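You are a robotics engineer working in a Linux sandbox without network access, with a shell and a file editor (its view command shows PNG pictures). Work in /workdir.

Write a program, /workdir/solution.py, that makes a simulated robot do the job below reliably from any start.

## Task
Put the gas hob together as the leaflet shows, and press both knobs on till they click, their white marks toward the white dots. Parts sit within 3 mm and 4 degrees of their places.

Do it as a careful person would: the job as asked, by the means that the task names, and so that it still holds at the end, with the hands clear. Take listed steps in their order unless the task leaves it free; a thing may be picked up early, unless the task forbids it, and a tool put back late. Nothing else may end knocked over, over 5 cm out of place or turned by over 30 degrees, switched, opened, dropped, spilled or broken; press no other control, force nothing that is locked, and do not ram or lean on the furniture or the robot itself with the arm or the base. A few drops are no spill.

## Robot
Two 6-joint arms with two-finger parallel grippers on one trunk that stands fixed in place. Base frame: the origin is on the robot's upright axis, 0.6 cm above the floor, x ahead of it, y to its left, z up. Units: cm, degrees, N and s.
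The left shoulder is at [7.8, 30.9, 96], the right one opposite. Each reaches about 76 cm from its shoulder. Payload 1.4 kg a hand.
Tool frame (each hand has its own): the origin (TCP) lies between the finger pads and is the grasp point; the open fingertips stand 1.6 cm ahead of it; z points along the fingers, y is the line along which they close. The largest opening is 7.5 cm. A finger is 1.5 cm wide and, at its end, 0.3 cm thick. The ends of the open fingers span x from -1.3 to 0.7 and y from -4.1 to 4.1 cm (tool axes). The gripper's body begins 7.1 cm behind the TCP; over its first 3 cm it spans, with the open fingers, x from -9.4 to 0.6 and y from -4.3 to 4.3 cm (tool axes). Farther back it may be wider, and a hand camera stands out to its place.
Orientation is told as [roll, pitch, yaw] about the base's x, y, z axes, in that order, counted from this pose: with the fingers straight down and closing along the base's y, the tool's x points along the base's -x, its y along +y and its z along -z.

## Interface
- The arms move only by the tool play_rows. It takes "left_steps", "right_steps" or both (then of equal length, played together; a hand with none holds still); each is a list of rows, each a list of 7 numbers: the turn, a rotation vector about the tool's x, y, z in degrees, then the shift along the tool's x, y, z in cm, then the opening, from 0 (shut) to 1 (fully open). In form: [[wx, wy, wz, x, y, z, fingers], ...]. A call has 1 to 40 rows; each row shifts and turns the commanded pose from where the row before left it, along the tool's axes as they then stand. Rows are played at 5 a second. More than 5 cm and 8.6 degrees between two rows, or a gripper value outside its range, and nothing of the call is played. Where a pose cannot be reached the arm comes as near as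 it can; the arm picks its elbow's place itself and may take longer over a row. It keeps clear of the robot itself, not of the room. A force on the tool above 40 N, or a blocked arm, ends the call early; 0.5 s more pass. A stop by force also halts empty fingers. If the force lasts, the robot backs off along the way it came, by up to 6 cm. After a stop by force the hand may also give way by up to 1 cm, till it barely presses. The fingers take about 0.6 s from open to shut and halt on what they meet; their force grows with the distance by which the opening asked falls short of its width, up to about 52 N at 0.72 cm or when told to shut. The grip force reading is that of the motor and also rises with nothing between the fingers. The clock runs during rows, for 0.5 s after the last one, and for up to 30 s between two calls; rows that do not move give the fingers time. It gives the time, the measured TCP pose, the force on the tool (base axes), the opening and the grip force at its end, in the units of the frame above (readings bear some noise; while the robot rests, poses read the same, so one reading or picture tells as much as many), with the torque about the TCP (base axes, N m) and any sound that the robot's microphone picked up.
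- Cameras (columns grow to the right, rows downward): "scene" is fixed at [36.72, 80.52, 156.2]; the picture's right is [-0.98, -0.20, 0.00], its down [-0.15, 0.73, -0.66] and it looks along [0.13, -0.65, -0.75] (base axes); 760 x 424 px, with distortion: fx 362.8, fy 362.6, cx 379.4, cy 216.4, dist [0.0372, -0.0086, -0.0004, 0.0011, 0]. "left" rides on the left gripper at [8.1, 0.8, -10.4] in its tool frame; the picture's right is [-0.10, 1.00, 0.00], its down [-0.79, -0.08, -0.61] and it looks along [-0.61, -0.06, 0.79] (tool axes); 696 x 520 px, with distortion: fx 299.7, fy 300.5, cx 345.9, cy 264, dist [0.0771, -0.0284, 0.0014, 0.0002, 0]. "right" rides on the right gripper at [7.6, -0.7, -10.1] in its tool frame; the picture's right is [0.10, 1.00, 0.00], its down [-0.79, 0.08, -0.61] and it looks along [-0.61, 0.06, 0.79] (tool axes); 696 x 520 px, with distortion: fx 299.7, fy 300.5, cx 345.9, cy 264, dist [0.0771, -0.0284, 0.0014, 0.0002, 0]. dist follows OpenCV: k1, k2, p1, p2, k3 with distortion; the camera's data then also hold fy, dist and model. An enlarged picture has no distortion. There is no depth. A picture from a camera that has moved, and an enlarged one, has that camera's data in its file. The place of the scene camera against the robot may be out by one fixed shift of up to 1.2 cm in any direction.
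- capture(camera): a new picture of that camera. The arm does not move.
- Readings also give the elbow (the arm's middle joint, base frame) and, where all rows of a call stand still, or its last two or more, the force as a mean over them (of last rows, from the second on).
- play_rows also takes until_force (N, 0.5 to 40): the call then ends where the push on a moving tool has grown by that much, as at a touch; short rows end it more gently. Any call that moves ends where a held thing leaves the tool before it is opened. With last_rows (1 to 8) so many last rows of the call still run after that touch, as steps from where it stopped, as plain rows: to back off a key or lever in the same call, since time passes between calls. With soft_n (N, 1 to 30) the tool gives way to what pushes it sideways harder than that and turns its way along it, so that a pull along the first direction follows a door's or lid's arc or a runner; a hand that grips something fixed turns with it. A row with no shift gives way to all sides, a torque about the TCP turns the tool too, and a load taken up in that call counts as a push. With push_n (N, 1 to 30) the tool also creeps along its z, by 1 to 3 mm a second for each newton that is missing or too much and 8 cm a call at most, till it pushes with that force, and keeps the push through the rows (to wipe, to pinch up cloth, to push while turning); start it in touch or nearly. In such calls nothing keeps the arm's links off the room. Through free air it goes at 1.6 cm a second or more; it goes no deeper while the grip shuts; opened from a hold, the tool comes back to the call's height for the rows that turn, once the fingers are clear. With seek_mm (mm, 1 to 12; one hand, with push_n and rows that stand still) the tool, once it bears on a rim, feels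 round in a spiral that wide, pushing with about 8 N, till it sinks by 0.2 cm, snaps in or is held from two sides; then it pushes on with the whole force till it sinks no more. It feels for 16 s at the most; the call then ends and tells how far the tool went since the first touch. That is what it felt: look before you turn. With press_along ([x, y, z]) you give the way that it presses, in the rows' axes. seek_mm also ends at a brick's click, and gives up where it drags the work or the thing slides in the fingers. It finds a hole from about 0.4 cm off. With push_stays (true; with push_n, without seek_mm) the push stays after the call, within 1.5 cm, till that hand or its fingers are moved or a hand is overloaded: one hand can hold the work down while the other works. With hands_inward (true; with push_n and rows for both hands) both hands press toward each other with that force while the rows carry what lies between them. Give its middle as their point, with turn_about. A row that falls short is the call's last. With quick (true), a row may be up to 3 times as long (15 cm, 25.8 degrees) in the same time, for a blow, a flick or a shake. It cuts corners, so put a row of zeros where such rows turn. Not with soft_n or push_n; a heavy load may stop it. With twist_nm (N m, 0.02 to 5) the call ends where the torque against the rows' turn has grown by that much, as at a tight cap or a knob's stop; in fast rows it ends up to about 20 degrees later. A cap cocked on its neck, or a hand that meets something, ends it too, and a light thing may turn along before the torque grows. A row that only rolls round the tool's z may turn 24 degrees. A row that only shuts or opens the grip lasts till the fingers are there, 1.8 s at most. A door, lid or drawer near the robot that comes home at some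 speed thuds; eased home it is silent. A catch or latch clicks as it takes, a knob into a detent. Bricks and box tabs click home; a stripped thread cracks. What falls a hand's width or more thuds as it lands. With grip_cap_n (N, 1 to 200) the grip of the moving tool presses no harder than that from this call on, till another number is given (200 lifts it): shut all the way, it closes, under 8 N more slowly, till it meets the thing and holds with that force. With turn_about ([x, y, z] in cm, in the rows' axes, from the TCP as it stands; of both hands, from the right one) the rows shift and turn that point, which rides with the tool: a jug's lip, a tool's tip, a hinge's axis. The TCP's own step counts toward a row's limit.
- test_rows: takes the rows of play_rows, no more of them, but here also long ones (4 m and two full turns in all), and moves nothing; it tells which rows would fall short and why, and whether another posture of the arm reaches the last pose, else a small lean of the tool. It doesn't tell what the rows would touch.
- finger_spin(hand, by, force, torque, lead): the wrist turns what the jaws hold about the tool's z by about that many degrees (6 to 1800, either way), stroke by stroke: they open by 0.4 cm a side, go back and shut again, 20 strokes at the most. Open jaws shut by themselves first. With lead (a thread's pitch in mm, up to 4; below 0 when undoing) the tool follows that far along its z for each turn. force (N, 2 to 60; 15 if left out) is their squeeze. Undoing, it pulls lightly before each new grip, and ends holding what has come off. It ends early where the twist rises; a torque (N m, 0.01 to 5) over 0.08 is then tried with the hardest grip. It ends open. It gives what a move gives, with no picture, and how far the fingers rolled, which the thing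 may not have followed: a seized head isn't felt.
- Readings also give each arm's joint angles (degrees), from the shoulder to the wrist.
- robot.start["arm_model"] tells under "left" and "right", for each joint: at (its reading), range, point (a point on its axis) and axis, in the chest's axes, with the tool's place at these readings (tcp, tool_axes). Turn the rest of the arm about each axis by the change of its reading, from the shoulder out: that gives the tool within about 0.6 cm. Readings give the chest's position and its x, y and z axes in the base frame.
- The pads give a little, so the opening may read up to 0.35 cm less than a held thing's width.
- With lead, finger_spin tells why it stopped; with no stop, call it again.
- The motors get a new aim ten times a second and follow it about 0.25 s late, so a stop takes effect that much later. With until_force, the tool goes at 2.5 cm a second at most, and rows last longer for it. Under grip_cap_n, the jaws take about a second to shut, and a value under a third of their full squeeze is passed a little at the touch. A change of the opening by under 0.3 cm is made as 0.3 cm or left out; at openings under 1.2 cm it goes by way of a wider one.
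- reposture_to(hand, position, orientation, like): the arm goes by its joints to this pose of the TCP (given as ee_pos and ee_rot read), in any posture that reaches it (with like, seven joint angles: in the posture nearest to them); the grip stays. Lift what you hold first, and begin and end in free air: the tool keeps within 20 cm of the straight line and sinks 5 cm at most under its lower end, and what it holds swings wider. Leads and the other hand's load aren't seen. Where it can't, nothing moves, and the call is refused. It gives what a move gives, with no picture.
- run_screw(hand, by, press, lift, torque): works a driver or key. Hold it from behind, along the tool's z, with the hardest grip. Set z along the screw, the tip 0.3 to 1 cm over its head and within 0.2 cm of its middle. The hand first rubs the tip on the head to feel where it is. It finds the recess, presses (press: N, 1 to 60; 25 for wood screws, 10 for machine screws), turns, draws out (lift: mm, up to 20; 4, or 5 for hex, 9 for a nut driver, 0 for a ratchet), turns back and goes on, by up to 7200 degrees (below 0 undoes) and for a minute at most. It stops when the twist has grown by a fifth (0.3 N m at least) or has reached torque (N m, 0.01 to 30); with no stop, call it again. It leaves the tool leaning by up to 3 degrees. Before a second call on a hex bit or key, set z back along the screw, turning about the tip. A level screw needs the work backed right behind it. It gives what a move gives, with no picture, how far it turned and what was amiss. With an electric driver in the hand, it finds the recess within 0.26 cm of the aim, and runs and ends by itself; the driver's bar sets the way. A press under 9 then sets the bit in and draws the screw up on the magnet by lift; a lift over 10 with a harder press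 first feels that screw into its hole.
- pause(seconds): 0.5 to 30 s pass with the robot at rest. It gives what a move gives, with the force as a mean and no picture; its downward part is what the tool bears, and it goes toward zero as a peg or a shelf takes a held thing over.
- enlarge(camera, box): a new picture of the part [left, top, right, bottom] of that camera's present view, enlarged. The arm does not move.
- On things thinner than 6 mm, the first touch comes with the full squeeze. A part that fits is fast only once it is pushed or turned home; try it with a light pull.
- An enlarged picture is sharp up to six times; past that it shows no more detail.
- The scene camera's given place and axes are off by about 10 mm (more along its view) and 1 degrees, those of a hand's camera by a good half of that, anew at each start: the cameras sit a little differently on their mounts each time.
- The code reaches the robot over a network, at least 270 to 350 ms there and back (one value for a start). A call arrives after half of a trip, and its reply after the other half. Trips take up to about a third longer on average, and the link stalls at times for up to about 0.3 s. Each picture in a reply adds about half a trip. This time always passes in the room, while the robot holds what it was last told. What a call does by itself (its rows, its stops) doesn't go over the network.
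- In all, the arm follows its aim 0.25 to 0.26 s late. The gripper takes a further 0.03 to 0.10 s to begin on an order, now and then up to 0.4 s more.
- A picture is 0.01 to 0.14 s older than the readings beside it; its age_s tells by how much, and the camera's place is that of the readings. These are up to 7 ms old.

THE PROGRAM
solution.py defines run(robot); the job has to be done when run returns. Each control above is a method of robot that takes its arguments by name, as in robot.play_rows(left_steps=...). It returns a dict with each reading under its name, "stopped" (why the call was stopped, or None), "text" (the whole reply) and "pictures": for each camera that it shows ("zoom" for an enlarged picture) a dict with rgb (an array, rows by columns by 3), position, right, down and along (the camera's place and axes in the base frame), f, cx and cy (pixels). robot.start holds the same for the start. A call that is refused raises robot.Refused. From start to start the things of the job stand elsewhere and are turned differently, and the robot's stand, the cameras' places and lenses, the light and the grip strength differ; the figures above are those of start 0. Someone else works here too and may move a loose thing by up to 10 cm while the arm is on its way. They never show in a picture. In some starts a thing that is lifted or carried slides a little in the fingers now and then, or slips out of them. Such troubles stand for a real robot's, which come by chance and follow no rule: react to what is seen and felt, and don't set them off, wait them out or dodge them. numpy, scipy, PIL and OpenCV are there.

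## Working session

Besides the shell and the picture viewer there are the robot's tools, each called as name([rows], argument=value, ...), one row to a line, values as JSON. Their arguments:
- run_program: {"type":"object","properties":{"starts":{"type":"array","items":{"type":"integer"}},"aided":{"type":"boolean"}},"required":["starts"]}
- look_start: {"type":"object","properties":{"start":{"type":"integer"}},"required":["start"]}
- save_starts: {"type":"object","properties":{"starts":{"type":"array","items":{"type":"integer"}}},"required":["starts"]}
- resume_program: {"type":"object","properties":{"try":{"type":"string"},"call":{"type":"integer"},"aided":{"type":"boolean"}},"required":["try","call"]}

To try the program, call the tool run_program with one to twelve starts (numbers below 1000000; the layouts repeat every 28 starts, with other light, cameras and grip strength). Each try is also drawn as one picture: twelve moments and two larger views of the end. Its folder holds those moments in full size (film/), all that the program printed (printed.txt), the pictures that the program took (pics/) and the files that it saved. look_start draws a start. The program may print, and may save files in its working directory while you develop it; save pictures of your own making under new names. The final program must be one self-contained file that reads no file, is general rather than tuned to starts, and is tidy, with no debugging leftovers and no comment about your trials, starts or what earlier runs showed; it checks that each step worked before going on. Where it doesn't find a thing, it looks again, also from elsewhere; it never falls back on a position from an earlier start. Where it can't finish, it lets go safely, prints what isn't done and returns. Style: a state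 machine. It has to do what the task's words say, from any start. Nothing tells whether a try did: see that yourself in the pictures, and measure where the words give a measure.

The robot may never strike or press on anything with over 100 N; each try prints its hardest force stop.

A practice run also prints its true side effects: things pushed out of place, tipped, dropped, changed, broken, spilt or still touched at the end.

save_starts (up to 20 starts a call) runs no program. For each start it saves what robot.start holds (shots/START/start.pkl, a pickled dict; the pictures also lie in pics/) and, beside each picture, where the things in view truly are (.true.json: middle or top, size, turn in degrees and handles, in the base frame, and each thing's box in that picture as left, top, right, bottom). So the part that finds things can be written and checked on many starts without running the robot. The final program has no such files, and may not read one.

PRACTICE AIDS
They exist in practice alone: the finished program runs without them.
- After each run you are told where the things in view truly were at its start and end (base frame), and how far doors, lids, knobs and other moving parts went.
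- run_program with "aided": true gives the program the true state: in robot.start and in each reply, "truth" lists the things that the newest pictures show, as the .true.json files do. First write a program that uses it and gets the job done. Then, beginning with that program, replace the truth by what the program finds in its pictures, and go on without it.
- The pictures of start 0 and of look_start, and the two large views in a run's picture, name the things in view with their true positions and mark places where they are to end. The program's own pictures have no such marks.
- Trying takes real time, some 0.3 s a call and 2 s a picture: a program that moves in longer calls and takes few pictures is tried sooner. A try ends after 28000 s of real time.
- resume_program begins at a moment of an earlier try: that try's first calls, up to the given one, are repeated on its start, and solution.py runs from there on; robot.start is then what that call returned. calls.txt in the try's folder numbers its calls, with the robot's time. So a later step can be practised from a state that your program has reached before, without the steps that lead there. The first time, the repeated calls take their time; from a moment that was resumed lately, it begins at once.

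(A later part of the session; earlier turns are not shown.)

```bash
cd /workdir && wc -l src/*.py && cat src/1_base.py src/2_shapes.py
```

```text
  177 src/1_base.py
  203 src/2_shapes.py
  184 src/3_vision.py
  281 src/4_arm.py
  234 src/5_world.py
  132 src/6_plan.py
  325 src/7_task.py
 1536 total
"""Assemble a two-burner gas hob with a two-armed robot.

Everything is located by fitting edge models to the hand cameras' pictures.
The hob doubles as the calibration target that tells where each hand truly is.
Lengths are in cm, angles in degrees, forces in N; poses are 4x4 matrices.
"""
import itertools
from dataclasses import dataclass, replace
from enum import Enum, auto

import cv2
import numpy as np
from scipy.spatial.transform import Rotation

UP = np.array([0.0, 0.0, 1.0])


# ---------------------------------------------------------------- geometry

def turn(vector):
    """Rotation matrix (or a stack of them) for a rotation vector."""
    return Rotation.from_rotvec(np.asarray(vector, float), degrees=True).as_matrix()


def turn_vector(matrix):
    return Rotation.from_matrix(matrix).as_rotvec(degrees=True)


def pose(position=(0, 0, 0), rotation=None):
    position = np.asarray(position, float)
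    rotation = np.eye(3) if rotation is None else rotation
    result = np.zeros(np.broadcast_shapes(position.shape[:-1], rotation.shape[:-2]) + (4, 4))
    result[..., :3, :3], result[..., :3, 3], result[..., 3, 3] = rotation, position, 1
    return result


def level(position, yaw=0.0):
    return pose(position, turn(yaw * UP))


def inverse(frame):
    return np.linalg.inv(frame)


def apply(frame, points):
    return np.asarray(points, float) @ frame[:3, :3].T + frame[:3, 3]


def apply_each(frames, points):
    return points @ frames[:, :3, :3].swapaxes(1, 2) + frames[:, None, :3, 3]


def raised(frame, height):
    return pose(height * UP) @ frame


def twisted(frame, twist, pivot):
    """The frame turned about the pivot by twist[:3] and shifted by twist[3:]."""
    rotation = turn(twist[:3])
    return pose(pivot + twist[3:] - rotation @ pivot, rotation) @ frame


def twist_between(start, end, pivot):
    step = end @ inverse(start)
    return np.r_[turn_vector(step[:3, :3]), apply(step, pivot) - pivot]


def yaw_of(frame):
    return np.degrees(np.arctan2(frame[1, 0] - frame[0, 1], frame[0, 0] + frame[1, 1]))


def tilt_of(frame):
    return np.degrees(np.arccos(np.clip(frame[2, 2], -1, 1)))


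def wrapped(angle, period=360.0):
    return (angle + period / 2) % period - period / 2


def unit(vectors):
    return vectors / (np.linalg.norm(vectors, axis=-1, keepdims=True) + 1e-12)


def attitude(yaw, lean=0.0, roll=0.0):
    """Tool axes: fingers down, then rolled, leant ahead about the closing line, and yawed."""
    angles = np.stack(np.broadcast_arrays(roll, np.negative(lean), yaw), -1)
    return Rotation.from_euler("xyz", angles, degrees=True).as_matrix() @ np.diag([-1.0, 1.0, -1.0])


def spread(tilt, yaw, across, height):
    """Covariance of a twist, from its standard deviations."""
    return np.diag(np.square([tilt, tilt, yaw, across, across, height]) + 1e-10)


class Tube:
    """An upright hollow cylinder; a negative inner radius makes it solid."""

    def __init__(self, inner, outer, bottom, top, middle=(0, 0)):
        self.inner, self.outer, self.bottom, self.top = inner, outer, bottom, top
        self.middle = np.array(middle, float)

    def distance(self, points):
        radius = np.linalg.norm(points[..., :2] - self.middle, axis=-1)
        beside = np.maximum(self.inner - radius, radius - self.outer)
        above = np.maximum(self.bottom - points[..., 2], points[..., 2] - self.top)
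        return np.hypot(np.maximum(beside, 0), np.maximum(above, 0)) + np.minimum(np.maximum(beside, above), 0)

    def hides(self, points, eye, grow):
        ray = eye - points
        ends = (np.array([[self.bottom - grow], [self.top + grow]]) - points[:, 2]) / (ray[:, 2] + 1e-9)
        first, last = np.clip(np.sort(ends, axis=0), 0, 1)
        flat, way = points[:, :2] - self.middle, ray[:, :2]
        closest = np.clip(-(flat * way).sum(1) / ((way * way).sum(1) + 1e-9), first, last)
        radii = [np.linalg.norm(flat + t[:, None] * way, axis=1) for t in (first, last, closest)]
        return (last > first) & (radii[2] < self.outer + grow) & (np.maximum(*radii[:2]) > self.inner - grow)


class Block:
    """A box between two corners."""

    def __init__(self, low, high):
        self.low, self.high = np.array(low, float), np.array(high, float)

    def distance(self, points):
        outside = np.maximum(self.low - points, points - self.high)
        return np.linalg.norm(np.maximum(outside, 0), axis=-1) + np.minimum(outside.max(-1), 0)

    def hides(self, points, eye, grow):
        ray = eye - points + 1e-9
        ends = np.sort([(self.low - grow - points) / ray, (self.high + grow - points) / ray], axis=0)
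        return np.maximum(ends[0].max(1), 0) < np.minimum(ends[1].min(1), 1)


class Group:
    """Several solids, placed together by one pose."""

    def __init__(self, solids, frame):
        self.solids, self.into = solids, inverse(frame)

    def distance(self, points):
        local = apply(self.into, points)
        return np.min([solid.distance(local) for solid in self.solids], axis=0)

    def hides(self, points, eye, grow):
        local, eye = apply(self.into, points), apply(self.into, eye)
        return np.any([solid.hides(local, eye, grow) for solid in self.solids], axis=0)


def circle(radius, height, middle=(0, 0)):
    """Edge samples: rows of a point and the step to the next one."""
    count = int(np.clip(radius * 60, 24, 240))
    angle = np.arange(count) * 2 * np.pi / count
    cos, sin, step = np.cos(angle), np.sin(angle), 2 * np.pi * radius / count
    return np.c_[middle[0] + radius * cos, middle[1] + radius * sin, np.full(count, height),
                 -step * sin, step * cos, np.zeros(count)]


def lines(corners, closed=False, step=0.1):
    """Edge samples along a chain of straight lines."""
    corners = np.array(corners, float)
    samples = []
    for start, end in zip(corners, np.roll(corners, -1, 0) if closed else corners[1:]):
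        count = max(1, int(np.linalg.norm(end - start) / step))
        stride = (end - start) / count
        samples.append(np.c_[start + np.outer(np.arange(count) + 0.5, stride), np.tile(stride, (count, 1))])
    return np.vstack(samples)


def rectangle(x_from, x_to, half_width, height, step=0.1):
    return lines([(x_from, -half_width, height), (x_to, -half_width, height),
                  (x_to, half_width, height), (x_from, half_width, height)], True, step)


def placed(edges, frame):
    return np.c_[apply(frame, edges[:, :3]), edges[:, 3:] @ frame[:3, :3].T]


# ---------------------------------------------------------------- the hob and its parts

@dataclass
class Grip:
    """A way to hold a part: the fingers close on a point at some radius from its axis."""

    radius: float
    width: float
    lowest: float  # how far down the fingertips go
    cost: float = 0.0
    radial: bool = True  # whether the fingers close along the radius or across it
    bearings: tuple = tuple(range(0, 360, 15))
    rolls: tuple = ()  # rolled fingers pinch a wall corner to corner, which reaches farther
    slant: float = 0.0  # of the wall
    gap: float = 0.8  # room between each open finger and the part


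@dataclass
class Finish:
    """How a patch of a part's surface looks."""

    patch: np.ndarray
    brass: bool = False
    plain: bool = False
    darker: np.ndarray = None  # another patch, darker by at least the contrast
    contrast: float = 1.0


@dataclass(eq=False)
class Shape:
    """Edges to recognise a thing by, the solids that it fills, and how to handle it."""

    name: str
    edges: np.ndarray
    solids: list
    cue: np.ndarray = None  # level edges that a search looks for
    finish: Finish = None
    grips: tuple = ()
    weight: float = 0.0
    period: float = 0.0  # the turn after which it looks the same; 0 if it is round
    enough: float = 0.45  # the share of its edges that a picture has to bear out

    @property
    def radius(self):
        return np.linalg.norm(self.edges[:, :2], axis=1).max()

    @property
    def hull(self):
        """Points that outline it, down to its foot."""
        points = self.edges[::len(self.edges) // 150 + 1, :3]
        return np.vstack([points, points[::4] * [1, 1, 0]])


HOB_HEIGHT = 6.2
HOB_CORNER = np.array([13.5, 22.0])
TRAY_FLOOR = 0.4
SEATS = {"large": (3.2, 11.0), "small": (3.2, -11.0)}
STEMS = {"large": (-9.8, 4.5), "small": (-9.8, -4.5)}
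BURNER_RADIUS = {"large": 3.7, "small": 2.9}


def circles(profile, middle=(0, 0)):
    return np.vstack([circle(radius, height, middle) for radius, height in profile])


def chamfered(inner, outer, bottom, top, chamfer, middle=(0, 0)):
    """Edges and solids of a tube whose top edges are chamfered."""
    profile = [(outer, bottom), (outer, top - chamfer), (outer - chamfer, top),
               (inner + chamfer, top), (inner, top - chamfer)]
    return [circles(profile, middle)], [Tube(inner, outer, bottom, top - chamfer, middle),
                                        Tube(inner + chamfer, outer - chamfer, bottom, top, middle)]


def hob_shape():
    """The origin is the middle of the top; x points from the knobs to the burners."""
    edges = [rectangle(-13.4, 13.4, 21.9, -0.02, 0.2)]
    solids = [Block((*-HOB_CORNER, -HOB_HEIGHT), (*HOB_CORNER, 0))]
    for seat, stem in zip(SEATS.values(), STEMS.values()):
        seat_edges, seat_solids = chamfered(1.51, 2.4, 0, 1.6, 0.2, seat)
        edges += seat_edges + [circle(0.27, 0.13, seat), circles([(0.18, 1.28), (0.3, 0)], stem),
                               circle(0.45, 0, (stem[0] + 2.8, stem[1]))]
        solids += seat_solids + [Tube(-1, 0.3, 0, 1.2, stem)]
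    return Shape("hob", np.vstack(edges), solids, enough=0.58)


def plate_shape():
    edges = circles([(7.4, 0.88), (7.25, 0.97), (6.9, 0.2), (2.8, 0.12), (2.8, 1.2), (2.52, 1.2), (2.52, 0.08)])
    solids = [Tube(2.52, 2.8, 0, 1.2), Tube(2.52, 7.0, 0, 0.15), Tube(7.1, 7.4, 0.1, 0.88)]
    grips = (Grip(0, 5.6, 0.35), Grip(7.2, 0.2, 0.4, cost=9, slant=22, gap=0.5))
    return Shape("drip plate", edges, solids, circles([(7.35, 1.0), (2.65, 1.0)]), Finish(circle(5, 0.2)), grips,
                 weight=1.0)


def base_shape(size):
    outer = BURNER_RADIUS[size]
    edges, solids = chamfered(outer - 0.51, outer, 1.59, 2.5, 0.1)
    edges += [circles([(outer - 0.51, 1.6), (1.1, 1.62)])]
    solids += [Tube(-1, outer - 0.5, 1.3, 1.6), Tube(-1, 1.4, 0, 1.5)]
    finish = Finish(circle(outer - 0.25, 2.5), darker=circle(0.5, 1.6), contrast=2.0)
    grips = (Grip(0, 2 * outer, 1.2), Grip(outer - 0.25, 0.5, 1.75, cost=3, rolls=(32, 38, 44, 50)))
    return Shape(f"{size} burner base", np.vstack(edges), solids, circles([(outer, 2.45), (outer - 0.45, 2.45)]),
                 finish, grips, weight=0.8)


def ring_shape(size):
    outer = BURNER_RADIUS[size]
    edges, solids = chamfered(outer - 1.6, outer, 0.6, 1.7, 0.12)
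    edges += [circle(outer - 1.6, 0.01)]
    solids += [Tube(outer - 1.6, outer - 0.6, 0, 0.8)]
    grips = (Grip(0, 2 * outer, 0.65), Grip(outer - 0.8, 1.6, 0.65, cost=3))
    return Shape(f"{size} flame ring", np.vstack(edges), solids, circles([(outer, 1.65), (outer - 1.55, 1.65)]),
                 Finish(circle(outer - 0.8, 1.7), brass=True), grips, weight=1.0)


def cap_shape(size):
    outer = BURNER_RADIUS[size] - 0.75
    solids = [Tube(-1, outer, 0.67, 1.19), Tube(-1, outer - 0.95, 0, 1.4)]
    return Shape(f"{size} burner cap", circles([(outer, 0.67), (outer, 1.19)]), solids, circle(outer, 1.1),
                 Finish(circle(0.7 * outer, 1.3), plain=True), (Grip(0, 2 * outer, 0.55),), weight=0.8)


def support_shape():
    edges = [circles([(7.57, 0.02), (7.57, 0.8), (8.3, 0.8), (8.3, 0.02)])]
    solids = [Tube(7.57, 8.3, 0, 0.8)]
    side = [(8.27, 0.8), (8.27, 6), (3.02, 6), (3.02, 5.19), (7.64, 5.19), (7.64, 0.8)]
    prong = np.vstack([lines([(x, y, z) for x, z in side]) for y in (-0.27, 0.27)]
                      + [lines([(x, -0.27, z), (x, 0.27, z)]) for x, z in side[1:4]])
    bars = [Block((7.64, -0.27, 0), (8.27, 0.27, 6)), Block((3.02, -0.27, 5.19), (8.27, 0.27, 6))]
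    diagonals = (45, 135, 225, 315)
    for frame in (level((0, 0, 0), yaw) for yaw in diagonals):
        edges.append(placed(prong, frame))
        solids.append(Group(bars, frame))
    return Shape("pan support", np.vstack(edges), solids, circles([(7.57, 0.7), (8.3, 0.7)]), None,
                 (Grip(4.7, 0.55, 4.4, radial=False, bearings=diagonals),), weight=2.5, period=90, enough=0.5)


def knob_shape():
    """Its x points along the white mark."""
    edges = [circles([(1.9, 0), (1.9, 0.59)]), rectangle(0.2, 1.69, 0.23, 2.43, 0.04),
             rectangle(-1.72, 1.74, 0.58, 2.3, 0.04), rectangle(-1.75, 1.75, 0.58, 0.59, 0.04)]
    edges += [lines([(x, y, 0.6), (x, y, 2.3)], step=0.04) for x in (-1.72, 1.72) for y in (-0.57, 0.57)]
    solids = [Tube(-1, 1.9, 0, 0.59), Block((-1.72, -0.58, 0.5), (1.72, 0.58, 2.32))]
    mark, tail = (lines([(0.6 * way, 0, 2.38), (1.4 * way, 0, 2.38)]) for way in (1, -1))
    return Shape("knob", np.vstack(edges), solids, circle(1.9, 0.45), Finish(mark, darker=tail, contrast=1.1),
                 (Grip(0, 1.2, 0.75, radial=False, bearings=(0,)),), weight=0.2, period=360)


def tray_shape():
    rim = rectangle(-19.45, 19.45, 13.95, 1.2, 0.2)
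    rim = rim[(np.abs(rim[:, 0]) < 18.3) | (np.abs(rim[:, 1]) < 12.8)]
    walls = [Block((19.1, -14, 0), (19.45, 14, 1.22)), Block((-19.5, 13.6, 0), (19.5, 13.95, 1.22))]
    solids = [Block((-19.4, -13.9, 0), (19.4, 13.9, TRAY_FLOOR)), Group(walls, level((0, 0, 0), 180))] + walls
    return Shape("tray", rim, solids, rim, period=180, enough=0.6)


def leaflet_shape():
    """A tent card; the origin is the middle of its front foot."""
    face = lines([(0, -21, 0.1), (0, 21, 0.1), (9.65, 21, 26.5), (9.65, -21, 26.5)], True, 0.2)
    card = Group([Block((0.1, -21, -3), (12, 21, 28))], pose(rotation=turn((0, 20, 0))))
    return Shape("leaflet", face, [card], enough=0.55)


def assembly_shape(parts):
    """The hob with the parts that sit on it, each given as its shape and its pose on the hob."""
    bare = hob_shape()
    edges = [bare.edges] + [placed(shape.edges, frame) for shape, frame in parts]
    solids = bare.solids + [Group(shape.solids, frame) for shape, frame in parts]
    return Shape("hob", np.vstack(edges), solids, enough=0.5)


@dataclass(eq=False)
class Step:
    """One part to fit."""

    burner: str
    shape: Shape
    home: np.ndarray  # its place on the hob
    depth: float  # how far it slides into or over what holds it
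    holder: "Step" = None  # the step whose part centres it, if the hob does not
    clicks: bool = False
    seated: np.ndarray = None  # its pose on the hob, once it has been seen to sit there
    tries: int = 0

    @property
    def name(self):
        return f"{self.shape.name} ({self.burner} burner)"


def leaflet_steps():
    """The leaflet's order: drip plates, burner bases, flame rings, caps, pan supports, knobs."""
    plate, support, knob = plate_shape(), support_shape(), knob_shape()
    burners = []
    for size, seat in SEATS.items():
        drip = Step(size, plate, np.r_[seat, 0.0], 1.6)
        base = Step(size, base_shape(size), np.r_[seat, 0.3], 1.3)
        ring = Step(size, ring_shape(size), np.r_[seat, 2.2], 0.6, base)
        burners.append([drip, base, ring, Step(size, cap_shape(size), np.r_[seat, 3.2], 0.7, ring),
                        Step(size, support, np.r_[seat, 0.0], 1.0, drip),
                        Step(size, knob, np.r_[STEMS[size], 0.1], 1.2, clicks=True)])
    # Each pair begins on the side on which the last one ended, which spares a change of arms.
    return [step for index, pair in enumerate(zip(*burners)) for step in (pair if index % 2 else pair[::-1])]
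```

```bash
cd /workdir && cat src/7_task.py
```

```text
# ---------------------------------------------------------------- the job

class State(Enum):
    FIND_HOB = auto()
    CALIBRATE = auto()
    SURVEY = auto()
    CHOOSE = auto()
    SEARCH = auto()
    LOCATE = auto()
    PLAN = auto()
    PICK = auto()
    CARRY = auto()
    SEAT = auto()
    PRESS = auto()
    INSPECT = auto()
    SET_DOWN = auto()
    RECOVER = auto()
    FINISH = auto()
    DONE = auto()


class Assembly:
    """The state machine; each state is the method of its name and returns the next state."""

    MAX_TRIES = 2
    MAX_TROUBLES = 30
    # poses of the left hand as x, y, z, yaw and lean; the right hand's are their mirror images
    REST = (27, 33, 100, 0, 10)
    OVERVIEWS = [(30, 12, 108, -15, 12), (32, 20, 112, -30, 5), (30, 5, 112, 0, 22)]
    # the same, counted from the hob
    CALIBRATION_VIEWS = [(-4, 8, 17, -30, 0), (0, 12, 12, 25, 10), (2, 8, 10, -25, 35), (-2, 6, 12, -75, 10),
                         (-9, 6, 8, -30, 0)]
    LEAFLET_VIEW = (-2, 12, 22, -15, 50)
    SURVEY_VIEWS = [(8, 34, 14, 0, 20), (-10, 34, 17, 0, 0)]
    SEARCH_VIEWS = [(-8, 12, 20, -10, 0), (6, 14, 17, -10, 15), (-2, 42, 12, 20, 5), (-16, 30, 10, -30, 0),
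                    (-16, 8, 14, -40, 0)]

    def __init__(self, robot):
        self.robot = robot
        self.arms = [Arm(robot, side) for side in ("left", "right")]
        self.uncalibrated = list(self.arms)
        self.steps = leaflet_steps()
        self.world = World([step.shape for step in self.steps])
        self.hob = self.world.hob
        self.calibration = Calibration(self.hob, self.arms)
        self.planner = Planner(self.world)
        self.step = self.part = self.grasp = self.origin = None
        self.holding = self.only_turning = False

    def run(self):
        state, troubles = State.FIND_HOB, 0
        while state is not State.DONE:
            try:
                state = getattr(self, state.name.lower())()
            except (Trouble, self.robot.Refused) as trouble:
                print(f"{state.name}: {trouble}")
                troubles += 1
                if state is State.FINISH:
                    break
                state = State.RECOVER if troubles < self.MAX_TROUBLES else State.FINISH
        undone = [step.name for step in self.steps if step.seated is None]
        print("Not done: " + ", ".join(undone) if undone else "The hob is assembled.")

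    # states

    def find_hob(self):
        self.use(self.uncalibrated[-1] if self.uncalibrated else self.arm)
        for view in self.OVERVIEWS:
            self.travel(self.mirrored(view))
            if self.arm in self.uncalibrated and not calibrate_mount(self.arm):
                continue
            fit = find_hob(self.arm.view(), self.hob.shape)
            if fit:
                self.calibration.anchor(self.arm, fit, afresh=len(self.uncalibrated) != 1)
                return State.CALIBRATE if self.arm in self.uncalibrated else State.CHOOSE
        print("The hob was not found.")
        return State.FINISH

    def calibrate(self):
        sightings = 0
        for view in self.CALIBRATION_VIEWS:
            self.travel(self.hob.pose @ self.mirrored(view))
            sightings += self.look()[1]
        if sightings < 3:
            raise Trouble("the hob is not where it seemed to be")
        self.uncalibrated.remove(self.arm)
        return State.FIND_HOB if self.uncalibrated else State.SURVEY

    def survey(self):
        for arm in self.arms:
            self.use(arm)
            if not self.world.leaflet.sure:
                self.travel(self.hob.pose @ self.mirrored(self.LEAFLET_VIEW))
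                self.world.find_leaflet(self.look()[0])
            for view in self.SURVEY_VIEWS:
                self.scan_from(view)
        return State.CHOOSE

    def choose(self):
        self.step = next((step for step in self.steps if step.seated is None), None)
        if self.step is None or self.step.tries == self.MAX_TRIES:
            return State.FINISH
        self.step.tries += 1
        parts = [part for part in self.world.loose if part.shape is self.step.shape]
        self.part = min(parts, key=lambda part: 50 if part.pose is None else np.linalg.norm(part.place - self.home()))
        return State.SEARCH if self.part.pose is None else State.LOCATE

    def search(self):
        arms = sorted(self.arms, key=lambda arm: -arm.sign * self.step.home[1])
        for arm, view in itertools.product(arms, self.SURVEY_VIEWS + self.SEARCH_VIEWS):
            self.use(arm)
            self.scan_from(view)
            if self.part.sure:
                return State.CHOOSE
        print(f"The {self.step.name} was not found.")
        return State.FINISH

    def locate(self):
        part = self.part
        for swing in (0, 40, -40):
            self.face(part, swing)
            self.world.scan(self.look()[0], part.place, 18)
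            if part.sure and self.close_look(1.5, 0.2):
                return State.PLAN
        return State.SEARCH

    def plan(self):
        part = self.part
        yaws = yaw_of(self.hob.pose) + np.arange(0, 360, part.shape.period or 15)
        self.grasp = self.planner.grasp(self.arms, part, self.home(), yaws)
        self.only_turning = self.grasp is None and part.shape.period == 360
        if self.only_turning:
            yaws = self.arm.bearing(part.place) + np.array([-85, 85])
            self.grasp = self.planner.grasp([self.arm], part, part.place, yaws)
        if self.grasp is None:
            raise Trouble(f"no way to grasp the {self.step.name}")
        return State.PICK

    def pick(self):
        part, grasp, arm = self.part, self.grasp, self.grasp.arm
        planned = part.place
        self.use(arm)
        self.travel(withdrawn(part.pose @ grasp.hold, 4.5))
        self.world.scan(self.look()[0], planned, 14)
        if np.linalg.norm(part.place - planned) > 2:
            raise Trouble(f"the {self.step.name} has been moved")
        arm.set_opening(grasp.opening)
        for distance, doubt in ((1.8, 0.5), (0.0, 0.2)):
            if not self.close_look(0.7, doubt):
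                raise Trouble(f"the {self.step.name} is not under the hand")
            arm.move(withdrawn(part.pose @ grasp.hold, distance + 0.15), speed=4)
            arm.nudge(withdrawn(part.pose @ grasp.hold, distance), FINGERTIP, (2, 2, 0.15, 0.08 + distance / 4))
        if not self.close_look(0.5, 0.12):
            raise Trouble(f"the {self.step.name} is not between the fingers")
        arm.nudge(part.pose @ grasp.hold, FINGERTIP, (1.5, 2, 0.13, 0.07))
        self.origin = level(part.place, grasp.yaw if self.only_turning else yaw_of(part.pose))
        grasp.hold = inverse(part.pose) @ arm.tool
        self.holding = True
        arm.set_opening(0)
        self.check_grip()
        arm.load = part.shape.weight
        arm.move(raised(arm.tool, 2.0), speed=4)
        self.check_hold(3, 0.2)
        return State.SET_DOWN if self.only_turning else State.CARRY

    def carry(self):
        self.travel(self.over_home(self.step.depth + 2.5))
        self.sight_hob()
        self.check_hold(2, 0.15)
        return State.SEAT

    def seat(self):
        step, arm = self.step, self.arm
        rest = 0.5 if step.clicks else 0.0
        for aside in [(0, 0), (0, 0), (0.15, 0), (-0.08, 0.13), (-0.08, -0.13)]:
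            arm.move(self.over_home(step.depth + 0.6), speed=4)
            self.sight_hob()
            self.check_hold(1, 0.08)
            foot = inverse(self.grasp.hold)[:3, 3]
            arm.nudge(self.over_home(step.depth + 0.25, aside), foot, (1.0, 1.0, 0.07, 0.15))
            for height in np.linspace(step.depth - 0.3, rest, 2 + int((step.depth - rest) / 1.2)):
                arm.nudge(self.over_home(height, aside), foot, (1.5, 1.2, 0.1, 0.1), tries=4)
            if self.height_over_home() < rest + 0.3:
                return State.PRESS if step.clicks else State.INSPECT
        raise Trouble(f"the {step.name} does not go down into its place")

    def press(self):
        arm = self.arm
        for force in (12, 18, 24, 29, 33):
            arm.push_down(arm.joints, (force - 4, force, force, force))
            if "click" in arm.reply["text"].lower():
                break
        arm.push_down(arm.joints, (8, 2, 0))
        return State.INSPECT

    def inspect(self):
        step, part = self.step, self.part
        self.let_go()
        for swing in (0, 40):
            self.face(part, swing, [self.arm])
            self.sight_hob()
            if self.close_look(1.5, 0.15):
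                found = inverse(self.hob.pose) @ part.pose
                askew = abs(wrapped(yaw_of(found), part.shape.period)) if part.shape.period else 0
                if np.linalg.norm(found[:3, 3] - step.home) < 0.45 and tilt_of(found) < 3.5 and askew < 3:
                    step.seated = level((*found[:2, 3], step.home[2]), yaw_of(found))
                    self.world.loose.remove(part)
                    self.hob.shape = assembly_shape([(done.shape, done.seated) for done in self.steps
                                                     if done.seated is not None])
                    return State.CHOOSE
        raise Trouble(f"the {step.name} does not sit right")

    def set_down(self):
        arm, goal = self.arm, self.origin @ self.grasp.hold
        self.travel(raised(goal, 1.8))
        arm.move(raised(goal, 0.2), speed=4)
        arm.push_down(arm.joints, (2, 4, 4, 1))
        self.let_go()
        return State.CHOOSE

    def recover(self):
        if self.holding and self.gripping():
            return State.SET_DOWN
        self.let_go()
        return State.FIND_HOB if self.uncalibrated else State.CHOOSE

    def finish(self):
        if self.holding:
            self.set_down()
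        self.travel(self.mirrored(self.REST))
        return State.DONE

    # moving

    def mirrored(self, view):
        x, y, z, yaw, lean = view
        return pose((x, y * self.arm.sign, z), attitude(yaw * self.arm.sign, lean))

    def use(self, arm):
        """Change over to an arm, once the other one is out of its way."""
        if arm is not self.arm:
            self.travel(self.mirrored(self.REST))
            self.arm = arm

    def travel(self, goal):
        if self.hob.pose is None:
            self.arm.move(goal)
        elif self.holding:
            self.arm.follow(self.planner.route(self.arm, goal, self.part, self.grasp.hold), speed=9)
            self.check_grip()
        else:
            self.arm.follow(self.planner.route(self.arm, goal))

    def face(self, part, swing, arms=None):
        arm, goal = self.planner.viewpoint(arms or self.arms, part, 8 + 0.8 * part.shape.radius, swing)
        self.use(arm)
        self.travel(goal)

    def home(self):
        """Where the present step's part belongs."""
        holder = self.step.holder
        return apply(self.hob.pose, (*holder.seated[:2, 3], self.step.home[2]) if holder else self.step.home)

    def over_home(self, height, aside=(0, 0)):
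        """The tool pose that holds the part at a height over its place."""
        return level(self.home() + (*aside, height), self.grasp.yaw) @ self.grasp.hold

    def height_over_home(self):
        self.follow_hand()
        return self.part.place[2] - self.home()[2]

    def let_go(self):
        arm = self.arm
        if self.holding:
            self.follow_hand()
            self.holding, arm.load = False, 0.0
            arm.set_opening(self.grasp.opening)
        arm.move(withdrawn(arm.tool, 3.5), speed=5)
        arm.set_opening(FULL_OPENING)

    # looking and feeling

    def follow_hand(self):
        if self.holding:
            self.part.pose = self.arm.tool @ inverse(self.grasp.hold)

    def look(self):
        """A wide picture, and whether the hob showed in it to correct the arm's pose."""
        self.follow_hand()
        picture = self.arm.view()
        return picture, self.calibration.sight(self.arm, picture, self.world.blockers(self.hob))

    def sight_hob(self):
        if not self.look()[1]:
            raise Trouble("the hob is not where it was")

    def scan_from(self, view):
        self.travel(self.hob.pose @ self.mirrored(view))
        picture = self.look()[0]
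        self.world.scan(picture, picture.on_plane(picture.size * [[0.5, 0.35]], self.world.table)[0], 30)

    def close_look(self, tilt, shift):
        """Refit the present part in an enlarged picture; tells whether it is there."""
        picture = self.arm.view(apply(self.part.pose, self.part.shape.hull))
        return self.world.refit(picture, self.part, tilt, shift)

    def gripping(self):
        return max(self.grasp.width - 0.6, 0.03) < self.arm.opening < self.grasp.width + 0.5

    def check_grip(self):
        if not self.gripping():
            raise Trouble(f"the fingers do not hold the {self.step.name}")

    def check_hold(self, tilt, shift):
        """See how the part sits in the fingers."""
        self.check_grip()
        self.follow_hand()
        if not self.close_look(tilt, shift) and not self.close_look(8, 0.5):
            raise Trouble(f"the {self.step.name} is not seen in the fingers")
        self.grasp.hold = inverse(self.part.pose) @ self.arm.tool


def run(robot):
    Assembly(robot).run()
```

```bash
cd /workdir && cat src/4_arm.py
```

```text
# ---------------------------------------------------------------- arms

class Trouble(Exception):
    """A step did not work out."""


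FULL_OPENING = 7.5
FINGERTIP = np.array([0.05, 0.0, 1.6])
FINGER_SECTIONS = [(1.6, -0.45, 0.25), (-0.6, -2.7, 0.62), (-4.7, -7.4, 2.15), (-6.6, -9.0, 2.9)]  # z, back, thickness


def finger_outline(opening):
    """The fingers' silhouette, as the hand's own camera sees it, in the tool frame."""
    front = [(0.62, 0.29, 1.4), (0.63, 0.43, 0.6), (0.65, 0.62, -0.6), (0.67, 1.04, -2.0), (0.7, 2.1, -4.6)]
    back = [(0.55, 0.15, 1.57), (0.55, 0, 1.57), (-0.45, 0, 1.59), (-1.93, 0.03, 0.17), (-4.06, 0.2, -1.96)]
    chains = [(np.array(chain) + [0, opening / 2, 0]) * [1, side, 1] for chain in (front, back) for side in (1, -1)]
    return Shape("fingers", np.vstack([lines(chain, step=0.05) for chain in chains]), [])


def gripper_pieces(opening):
    """Corner points of the convex pieces of the gripper, in the tool frame."""
    pieces = [np.array(list(itertools.product((-9.4, 0.3), (-4.5, 4.5), (-6.0, -9.5))))]
    for side, sections in itertools.product((1, -1), zip(FINGER_SECTIONS, FINGER_SECTIONS[1:])):
        pieces.append(np.array([(x, side * (opening / 2 + y), z) for z, back, thickness in sections
                                for x in (back, 0.68) for y in (0, thickness)]))
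    return pieces


class Arm:
    """One arm: its kinematics with their errors, its camera, and motion that allows for joint friction."""

    JOINTS = [0, 1, 3, 4, 5, 6]
    EASY_POSTURE = np.array([0, 35, 80, 50, 90, 0])
    LIMIT_MARGIN = np.array([[8, -8], [8, -8], [26, -8], [6, -6], [8, -8], [6, -6]])
    STIFFNESS = np.array([80.0, 80.0, 80.0, 10.0, 10.0, 10.0])  # N m per radian
    FRICTION = np.array([0.65, 1.35, 0.8, 0.6, 0.75, 0.75])  # degrees of command that move nothing
    PULSE_GAIN = np.array([0.8, 0.8, 0.7, 0.6, 0.58, 0.67])
    PULSE_SCATTER = np.array([0.09, 0.14, 0.22, 0.13, 0.07, 0.08])
    ERROR_SPREAD = np.r_[0.7, 1, 1, 3, 3, 2,  # the joints' zeros
                         0.6, 0.6, 1,  # sag of the three joints that bear weight
                         0.8, 0.8, 0.25, 1, 1, 1,  # twist of the arm's foot
                         0.4, 0.4, 0.4, 0.2, 0.2, 0.3,  # lasting twist of the tool
                         [0.25] * 12,  # drift of the tool's place with each of the first four joints
                         0.3, 0.3, 0.25, 0.22, 0.22, 0.22]  # twist of the tool in the present posture

    def __init__(self, robot, side):
        self.robot, self.side, self.sign = robot, side, 1 if side == "left" else -1
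        start, model = robot.start, robot.start["arm_model"][side]
        chest = pose(start["chest position"], Rotation.from_matrix(np.array(start["chest axes"]).T).as_matrix())
        self.zero = np.array(model["at"])[self.JOINTS]
        self.limits = np.array(model["range"])[self.JOINTS] + self.LIMIT_MARGIN
        self.pivots = apply(chest, np.array(model["point"])[self.JOINTS])
        self.axes = unit(np.array(model["axis"])[self.JOINTS]) @ chest[:3, :3].T
        self.flange = chest @ pose(model["tcp"], Rotation.from_matrix(np.array(model["tool_axes"]).T).as_matrix())
        self.errors = np.zeros(len(self.ERROR_SPREAD))
        self.load = 0.0
        self.grip = 1.0
        self.joints = self.zero
        self._read(start)
        self.command = self.joints.copy()
        self.breakaway = np.array([self.FRICTION, self.FRICTION])
        self.mount = inverse(self.chain(self.joints)[0]) @ Picture(start["pictures"][side]).camera

    # kinematics

    def chain(self, joints):
        """The tool's pose by the motors' readings, and each joint's pivot and axis."""
        angles = np.asarray(joints, float) - self.zero
        rotations = turn((angles[..., None] * self.axes).reshape(-1, 3)).reshape(angles.shape + (3, 3))
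        links = pose(self.pivots - (rotations @ self.pivots[..., None])[..., 0], rotations)
        for index in range(1, 6):
            links[..., index, :, :] = links[..., index - 1, :, :] @ links[..., index, :, :]
        pivots = (links[..., :3, :3] @ self.pivots[..., None])[..., 0] + links[..., :3, 3]
        return links[..., 5, :, :] @ self.flange, pivots, (links[..., :3, :3] @ self.axes[..., None])[..., 0]

    def true_chain(self, joints, errors=None):
        errors = self.errors if errors is None else errors
        slopes = np.sin(np.radians(np.cumsum(joints[..., 1:4], -1) - [0, 14, 0]))
        bent = joints + errors[:6]
        bent[..., 1:4] += slopes @ np.array([[1, 0, 0], [0.7, 1, 0], [0.2, 0.3, 1]]) * errors[6:9]
        tool, pivots, axes = self.chain(bent)
        foot = twisted(np.eye(4), errors[9:15], self.pivots[0])
        drift = pose((joints[..., :4] - self.EASY_POSTURE[:4]) / 30 @ errors[21:33].reshape(4, 3))
        tool = drift @ foot @ tool @ twisted(np.eye(4), errors[15:21] + errors[33:], FINGERTIP)
        return tool, apply(foot, pivots), axes

    @property
    def tool(self):
        """Where the tool truly is."""
        return self.true_chain(self.joints)[0]

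    @staticmethod
    def jacobian(pivots, axes, point):
        """The twist about a point for one degree of each joint, as columns."""
        return np.concatenate([axes, np.radians(np.cross(axes, point[..., None, :] - pivots))], -1).swapaxes(-1, -2)

    def bearing(self, point):
        away = np.asarray(point)[..., :2] - self.pivots[0, :2]
        return np.degrees(np.arctan2(away[..., 1], away[..., 0]))

    def solve(self, goals, seed=None):
        """Joint angles for true tool poses, and by how much each falls short; position comes first."""
        if seed is None:
            heading = self.bearing(goals[..., :3, 3])
            yaw = np.degrees(np.arctan2(-goals[..., 0, 1], goals[..., 1, 1]))
            seed = np.zeros(goals.shape[:-2] + (6,)) + self.EASY_POSTURE
            seed[..., 0] = heading * np.sign(self.axes[0, 2])
            seed[..., 5] = -wrapped(yaw - heading) * np.sign(self.axes[5] @ self.flange[:3, 2])
        joints = np.clip(seed, *self.limits.T)
        weights = np.array([0.1, 0.1, 0.1, 1, 1, 1])
        for _ in range(14):
            tool, pivots, axes = self.true_chain(joints)
            rotation = goals[..., :3, :3] @ tool[..., :3, :3].swapaxes(-1, -2)
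            miss = np.concatenate([turn_vector(rotation), goals[..., :3, 3] - tool[..., :3, 3]], -1) * weights
            columns = (self.jacobian(pivots, axes, tool[..., :3, 3]) * weights[:, None]).swapaxes(-1, -2)
            for _ in range(2):
                step = np.linalg.solve(columns @ columns.swapaxes(-1, -2) + 1e-4 * np.eye(6), columns @ miss[..., None])
                step = step[..., 0]
                stuck = np.where(step > 0, joints >= self.limits[:, 1], joints <= self.limits[:, 0])
                columns = columns * ~stuck[..., None]
            joints = np.clip(joints + step / np.maximum(np.abs(step).max(-1, keepdims=True) / 25, 1), *self.limits.T)
        return joints, np.linalg.norm(miss, axis=-1)

    def offset_for(self, joints, force):
        """How far the command has to lead the joints for the tool to exert a force."""
        tool, pivots, axes = self.chain(joints)
        torque = np.cross(axes, tool[..., None, :3, 3] - pivots) @ force / 100
        return np.degrees(torque / self.STIFFNESS)

    # talking to the robot

    def _read(self, reply):
        """Take the joint angles from a reply, sharpened by its finer reading of the tool's pose."""
        joints = np.array(reply[f"{self.side}_joint angles"], float)[self.JOINTS]
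        roll, pitch, yaw = reply[f"{self.side}_ee_rot"]
        read = pose(reply[f"{self.side}_ee_pos"], attitude(yaw, -pitch, roll))
        tool, pivots, axes = self.chain(joints)
        weights = np.array([1, 1, 1, 4, 4, 4])
        jacobian = self.jacobian(pivots, axes, tool[:3, 3]) * weights[:, None]
        miss = twist_between(tool, read, tool[:3, 3]) * weights
        self.joints = joints + np.linalg.solve(jacobian.T @ jacobian + np.eye(6), jacobian.T @ miss)
        self.opening = float(reply[f"{self.side}_gripper_width"])
        self.force = np.array(reply[f"{self.side}_contact_force"], float)
        self.reply = reply

    def _rows(self, commands):
        rows, now = [], self.chain(self.command)[0]
        for goal in self.chain(np.array(commands))[0]:
            rotation, shift = turn_vector(now[:3, :3].T @ goal[:3, :3]), goal[:3, 3] - now[:3, 3]
            count = int(max(np.linalg.norm(rotation) / 8.4, np.linalg.norm(shift) / 4.8)) + 1
            for index in range(count):
                axes = now[:3, :3] @ turn(rotation * index / count)
                rows.append(np.r_[rotation / count, shift @ axes / count, self.grip].tolist())
            now = goal
        return rows

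    def send(self, commands):
        """Play commanded joint angles, one set a row."""
        rows = self._rows(commands)
        for first in range(0, len(rows), 40):
            self._read(self.robot.play_rows(**{f"{self.side}_steps": rows[first:first + 40]}))
            if self.reply["stopped"]:
                reason = self.reply["stopped"]
                self.regain_command()
                raise Trouble(f"the {self.side} arm stopped: {reason}")
        self.command = np.array(commands[-1])

    def regain_command(self):
        """After an early stop the commanded pose is unknown: set it to where the arm stands."""
        self.command = self.joints.copy()
        try:
            self._read(self.robot.reposture_to(hand=self.side, position=self.reply[f"{self.side}_ee_pos"],
                                               orientation=self.reply[f"{self.side}_ee_rot"],
                                               like=self.reply[f"{self.side}_joint angles"]))
        except self.robot.Refused:
            pass

    def look(self, around=None):
        """A picture from the hand's camera; enlarged to the given points if there are any."""
        if around is None:
            shot = self.robot.capture(camera=self.side)["pictures"][self.side]
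        else:
            shot = self.robot.enlarge(camera=self.side, box=self._box(around))["pictures"]["zoom"]
        picture = Picture(shot)
        picture.camera = self.tool @ self.mount
        return picture

    def view(self, around=None):
        """As look, with the gripper blanked out."""
        picture = self.look(around)
        for piece in gripper_pieces(self.opening):
            picture.blank(apply(self.tool, piece))
        return picture

    def _box(self, points):
        lens = self.robot.start["pictures"][self.side]
        size = np.array(np.shape(lens["rgb"])[1::-1])
        local = apply(inverse(self.tool @ self.mount), points)
        pixels = np.clip(local[:, :2] / np.maximum(local[:, 2:], 1) * lens["f"] + [lens["cx"], lens["cy"]], 0, size)
        half = size * np.clip(((np.ptp(pixels, axis=0) + 40) / size).max(), 0.33, 0.9) / 2
        middle = np.clip((pixels.min(0) + pixels.max(0)) / 2, half, size - half)
        return [int(value) for value in np.r_[middle - half, middle + half]]

    # motion

    def held_up(self, joints):
        return joints + self.offset_for(joints, self.load * UP)

    def set_opening(self, opening):
        self.grip = float(np.clip(opening / FULL_OPENING, 0, 1))
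        self.send([self.command] * 3)

    def line(self, start, end):
        """Closely spaced joint angles that take the tool straight from one posture to another."""
        places = self.true_chain(np.array([start, end]))[0][:, :3, 3]
        count = int(max(np.linalg.norm(places[1] - places[0]), np.abs(end - start).max() / 3)) + 2
        between = np.linspace(start, end, count)
        tools = self.true_chain(between)[0]
        tools[:, :3, 3] = np.linspace(*places, count)
        return np.vstack([start, self.solve(tools[1:], between[1:])[0]])

    def follow(self, legs, speed=14.0):
        """Glide along each leg, the command leading each joint by its friction, and come to rest."""
        lead, commands = np.zeros(6), []
        for path in legs:
            strides = np.linalg.norm(np.diff(self.chain(path)[0][:, :3, 3], axis=0), axis=1)
            run = np.r_[0, np.cumsum(np.maximum(strides, np.abs(np.diff(path, axis=0)).max(1) / 2) + 1e-6)]
            share = (1 - np.cos(np.linspace(0, np.pi, int(run[-1] / speed * 6) + 4))) / 2
            rows = np.column_stack([np.interp(share * run[-1], run, angles) for angles in path.T])
            for step, row in zip(np.diff(rows, axis=0), self.held_up(rows[1:])):
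                lead = np.clip(lead + 4 * step, -self.FRICTION, self.FRICTION)
                commands.append(row + lead)
        self.send(commands + [commands[-1], commands[-1], commands[-1] - lead])

    def move(self, goal, speed=14.0):
        self.follow([self.line(self.joints, self.solve(goal)[0])], speed)

    def push_down(self, joints, forces):
        """Press straight down from a posture, with each of the forces in turn."""
        offsets = np.outer(forces, self.offset_for(joints, -UP))
        self.send(joints + offsets + np.clip(offsets, -self.FRICTION, self.FRICTION))

    def nudge(self, goal, point, tolerance, tries=8):
        """Step the joints with short pulses till a point of the tool is at its goal.

        The tolerance is (tilt, yaw, across, height); returns the miss in tolerances.
        """
        scale = 1 / np.sqrt(np.diag(spread(*tolerance)))
        for attempt in range(tries + 1):
            pivot = apply(self.tool, point)
            miss = twist_between(self.tool, goal, pivot) * scale
            worst = max(np.hypot(*miss[:2]), abs(miss[2]), np.hypot(*miss[3:5]), abs(miss[5]))
            if worst <= 1 or attempt == tries:
                return worst
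            jacobian = self.jacobian(*self.true_chain(self.joints)[1:], pivot) * scale[:, None]
            self._pulse(self._fewest_joints(jacobian, miss))

    def _fewest_joints(self, jacobian, miss):
        """The joint steps that promise the smallest miss, given that every pulse scatters."""
        chosen = np.array(list(itertools.product((0.0, 1.0), repeat=6)))[1:]
        rows = jacobian.T * chosen[..., None]
        effect = (jacobian ** 2).sum(0)
        steps = np.linalg.solve(rows @ rows.swapaxes(1, 2) + np.diag(0.01 * effect + 1e-6), rows @ miss[:, None])[..., 0]
        steps = np.clip(steps, *(self.limits + [-1.5, 1.5] - self.joints[:, None]).T) * chosen
        cost = ((miss - steps @ jacobian.T) ** 2).sum(1) + (chosen * self.PULSE_SCATTER ** 2 + 0.01 * steps ** 2) @ effect
        best = steps[cost.argmin()]
        return best / max(1.0, np.abs(best).max() / 2.5)

    def _pulse(self, steps):
        before, sense = self.joints, np.sign(steps)
        slot = ((steps > 0).astype(int), np.arange(6))
        rest = self.held_up(before)
        kick = rest + sense * self.breakaway[slot] + steps / self.PULSE_GAIN
        kick = np.clip(kick, *(self.limits + [-3.5, 3.5]).T)
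        middle = rest + steps + (self.breakaway[1] - self.breakaway[0]) / 2
        self.send([kick, kick, np.clip(middle, *(self.limits + [-3.5, 3.5]).T)])
        lacking = sense * (before + steps - self.joints) / self.PULSE_GAIN
        self.breakaway[slot] = np.clip(self.breakaway[slot] + np.clip(0.6 * lacking, -0.4, 0.4),
                                       self.FRICTION - 0.9, self.FRICTION + 1.2)
```

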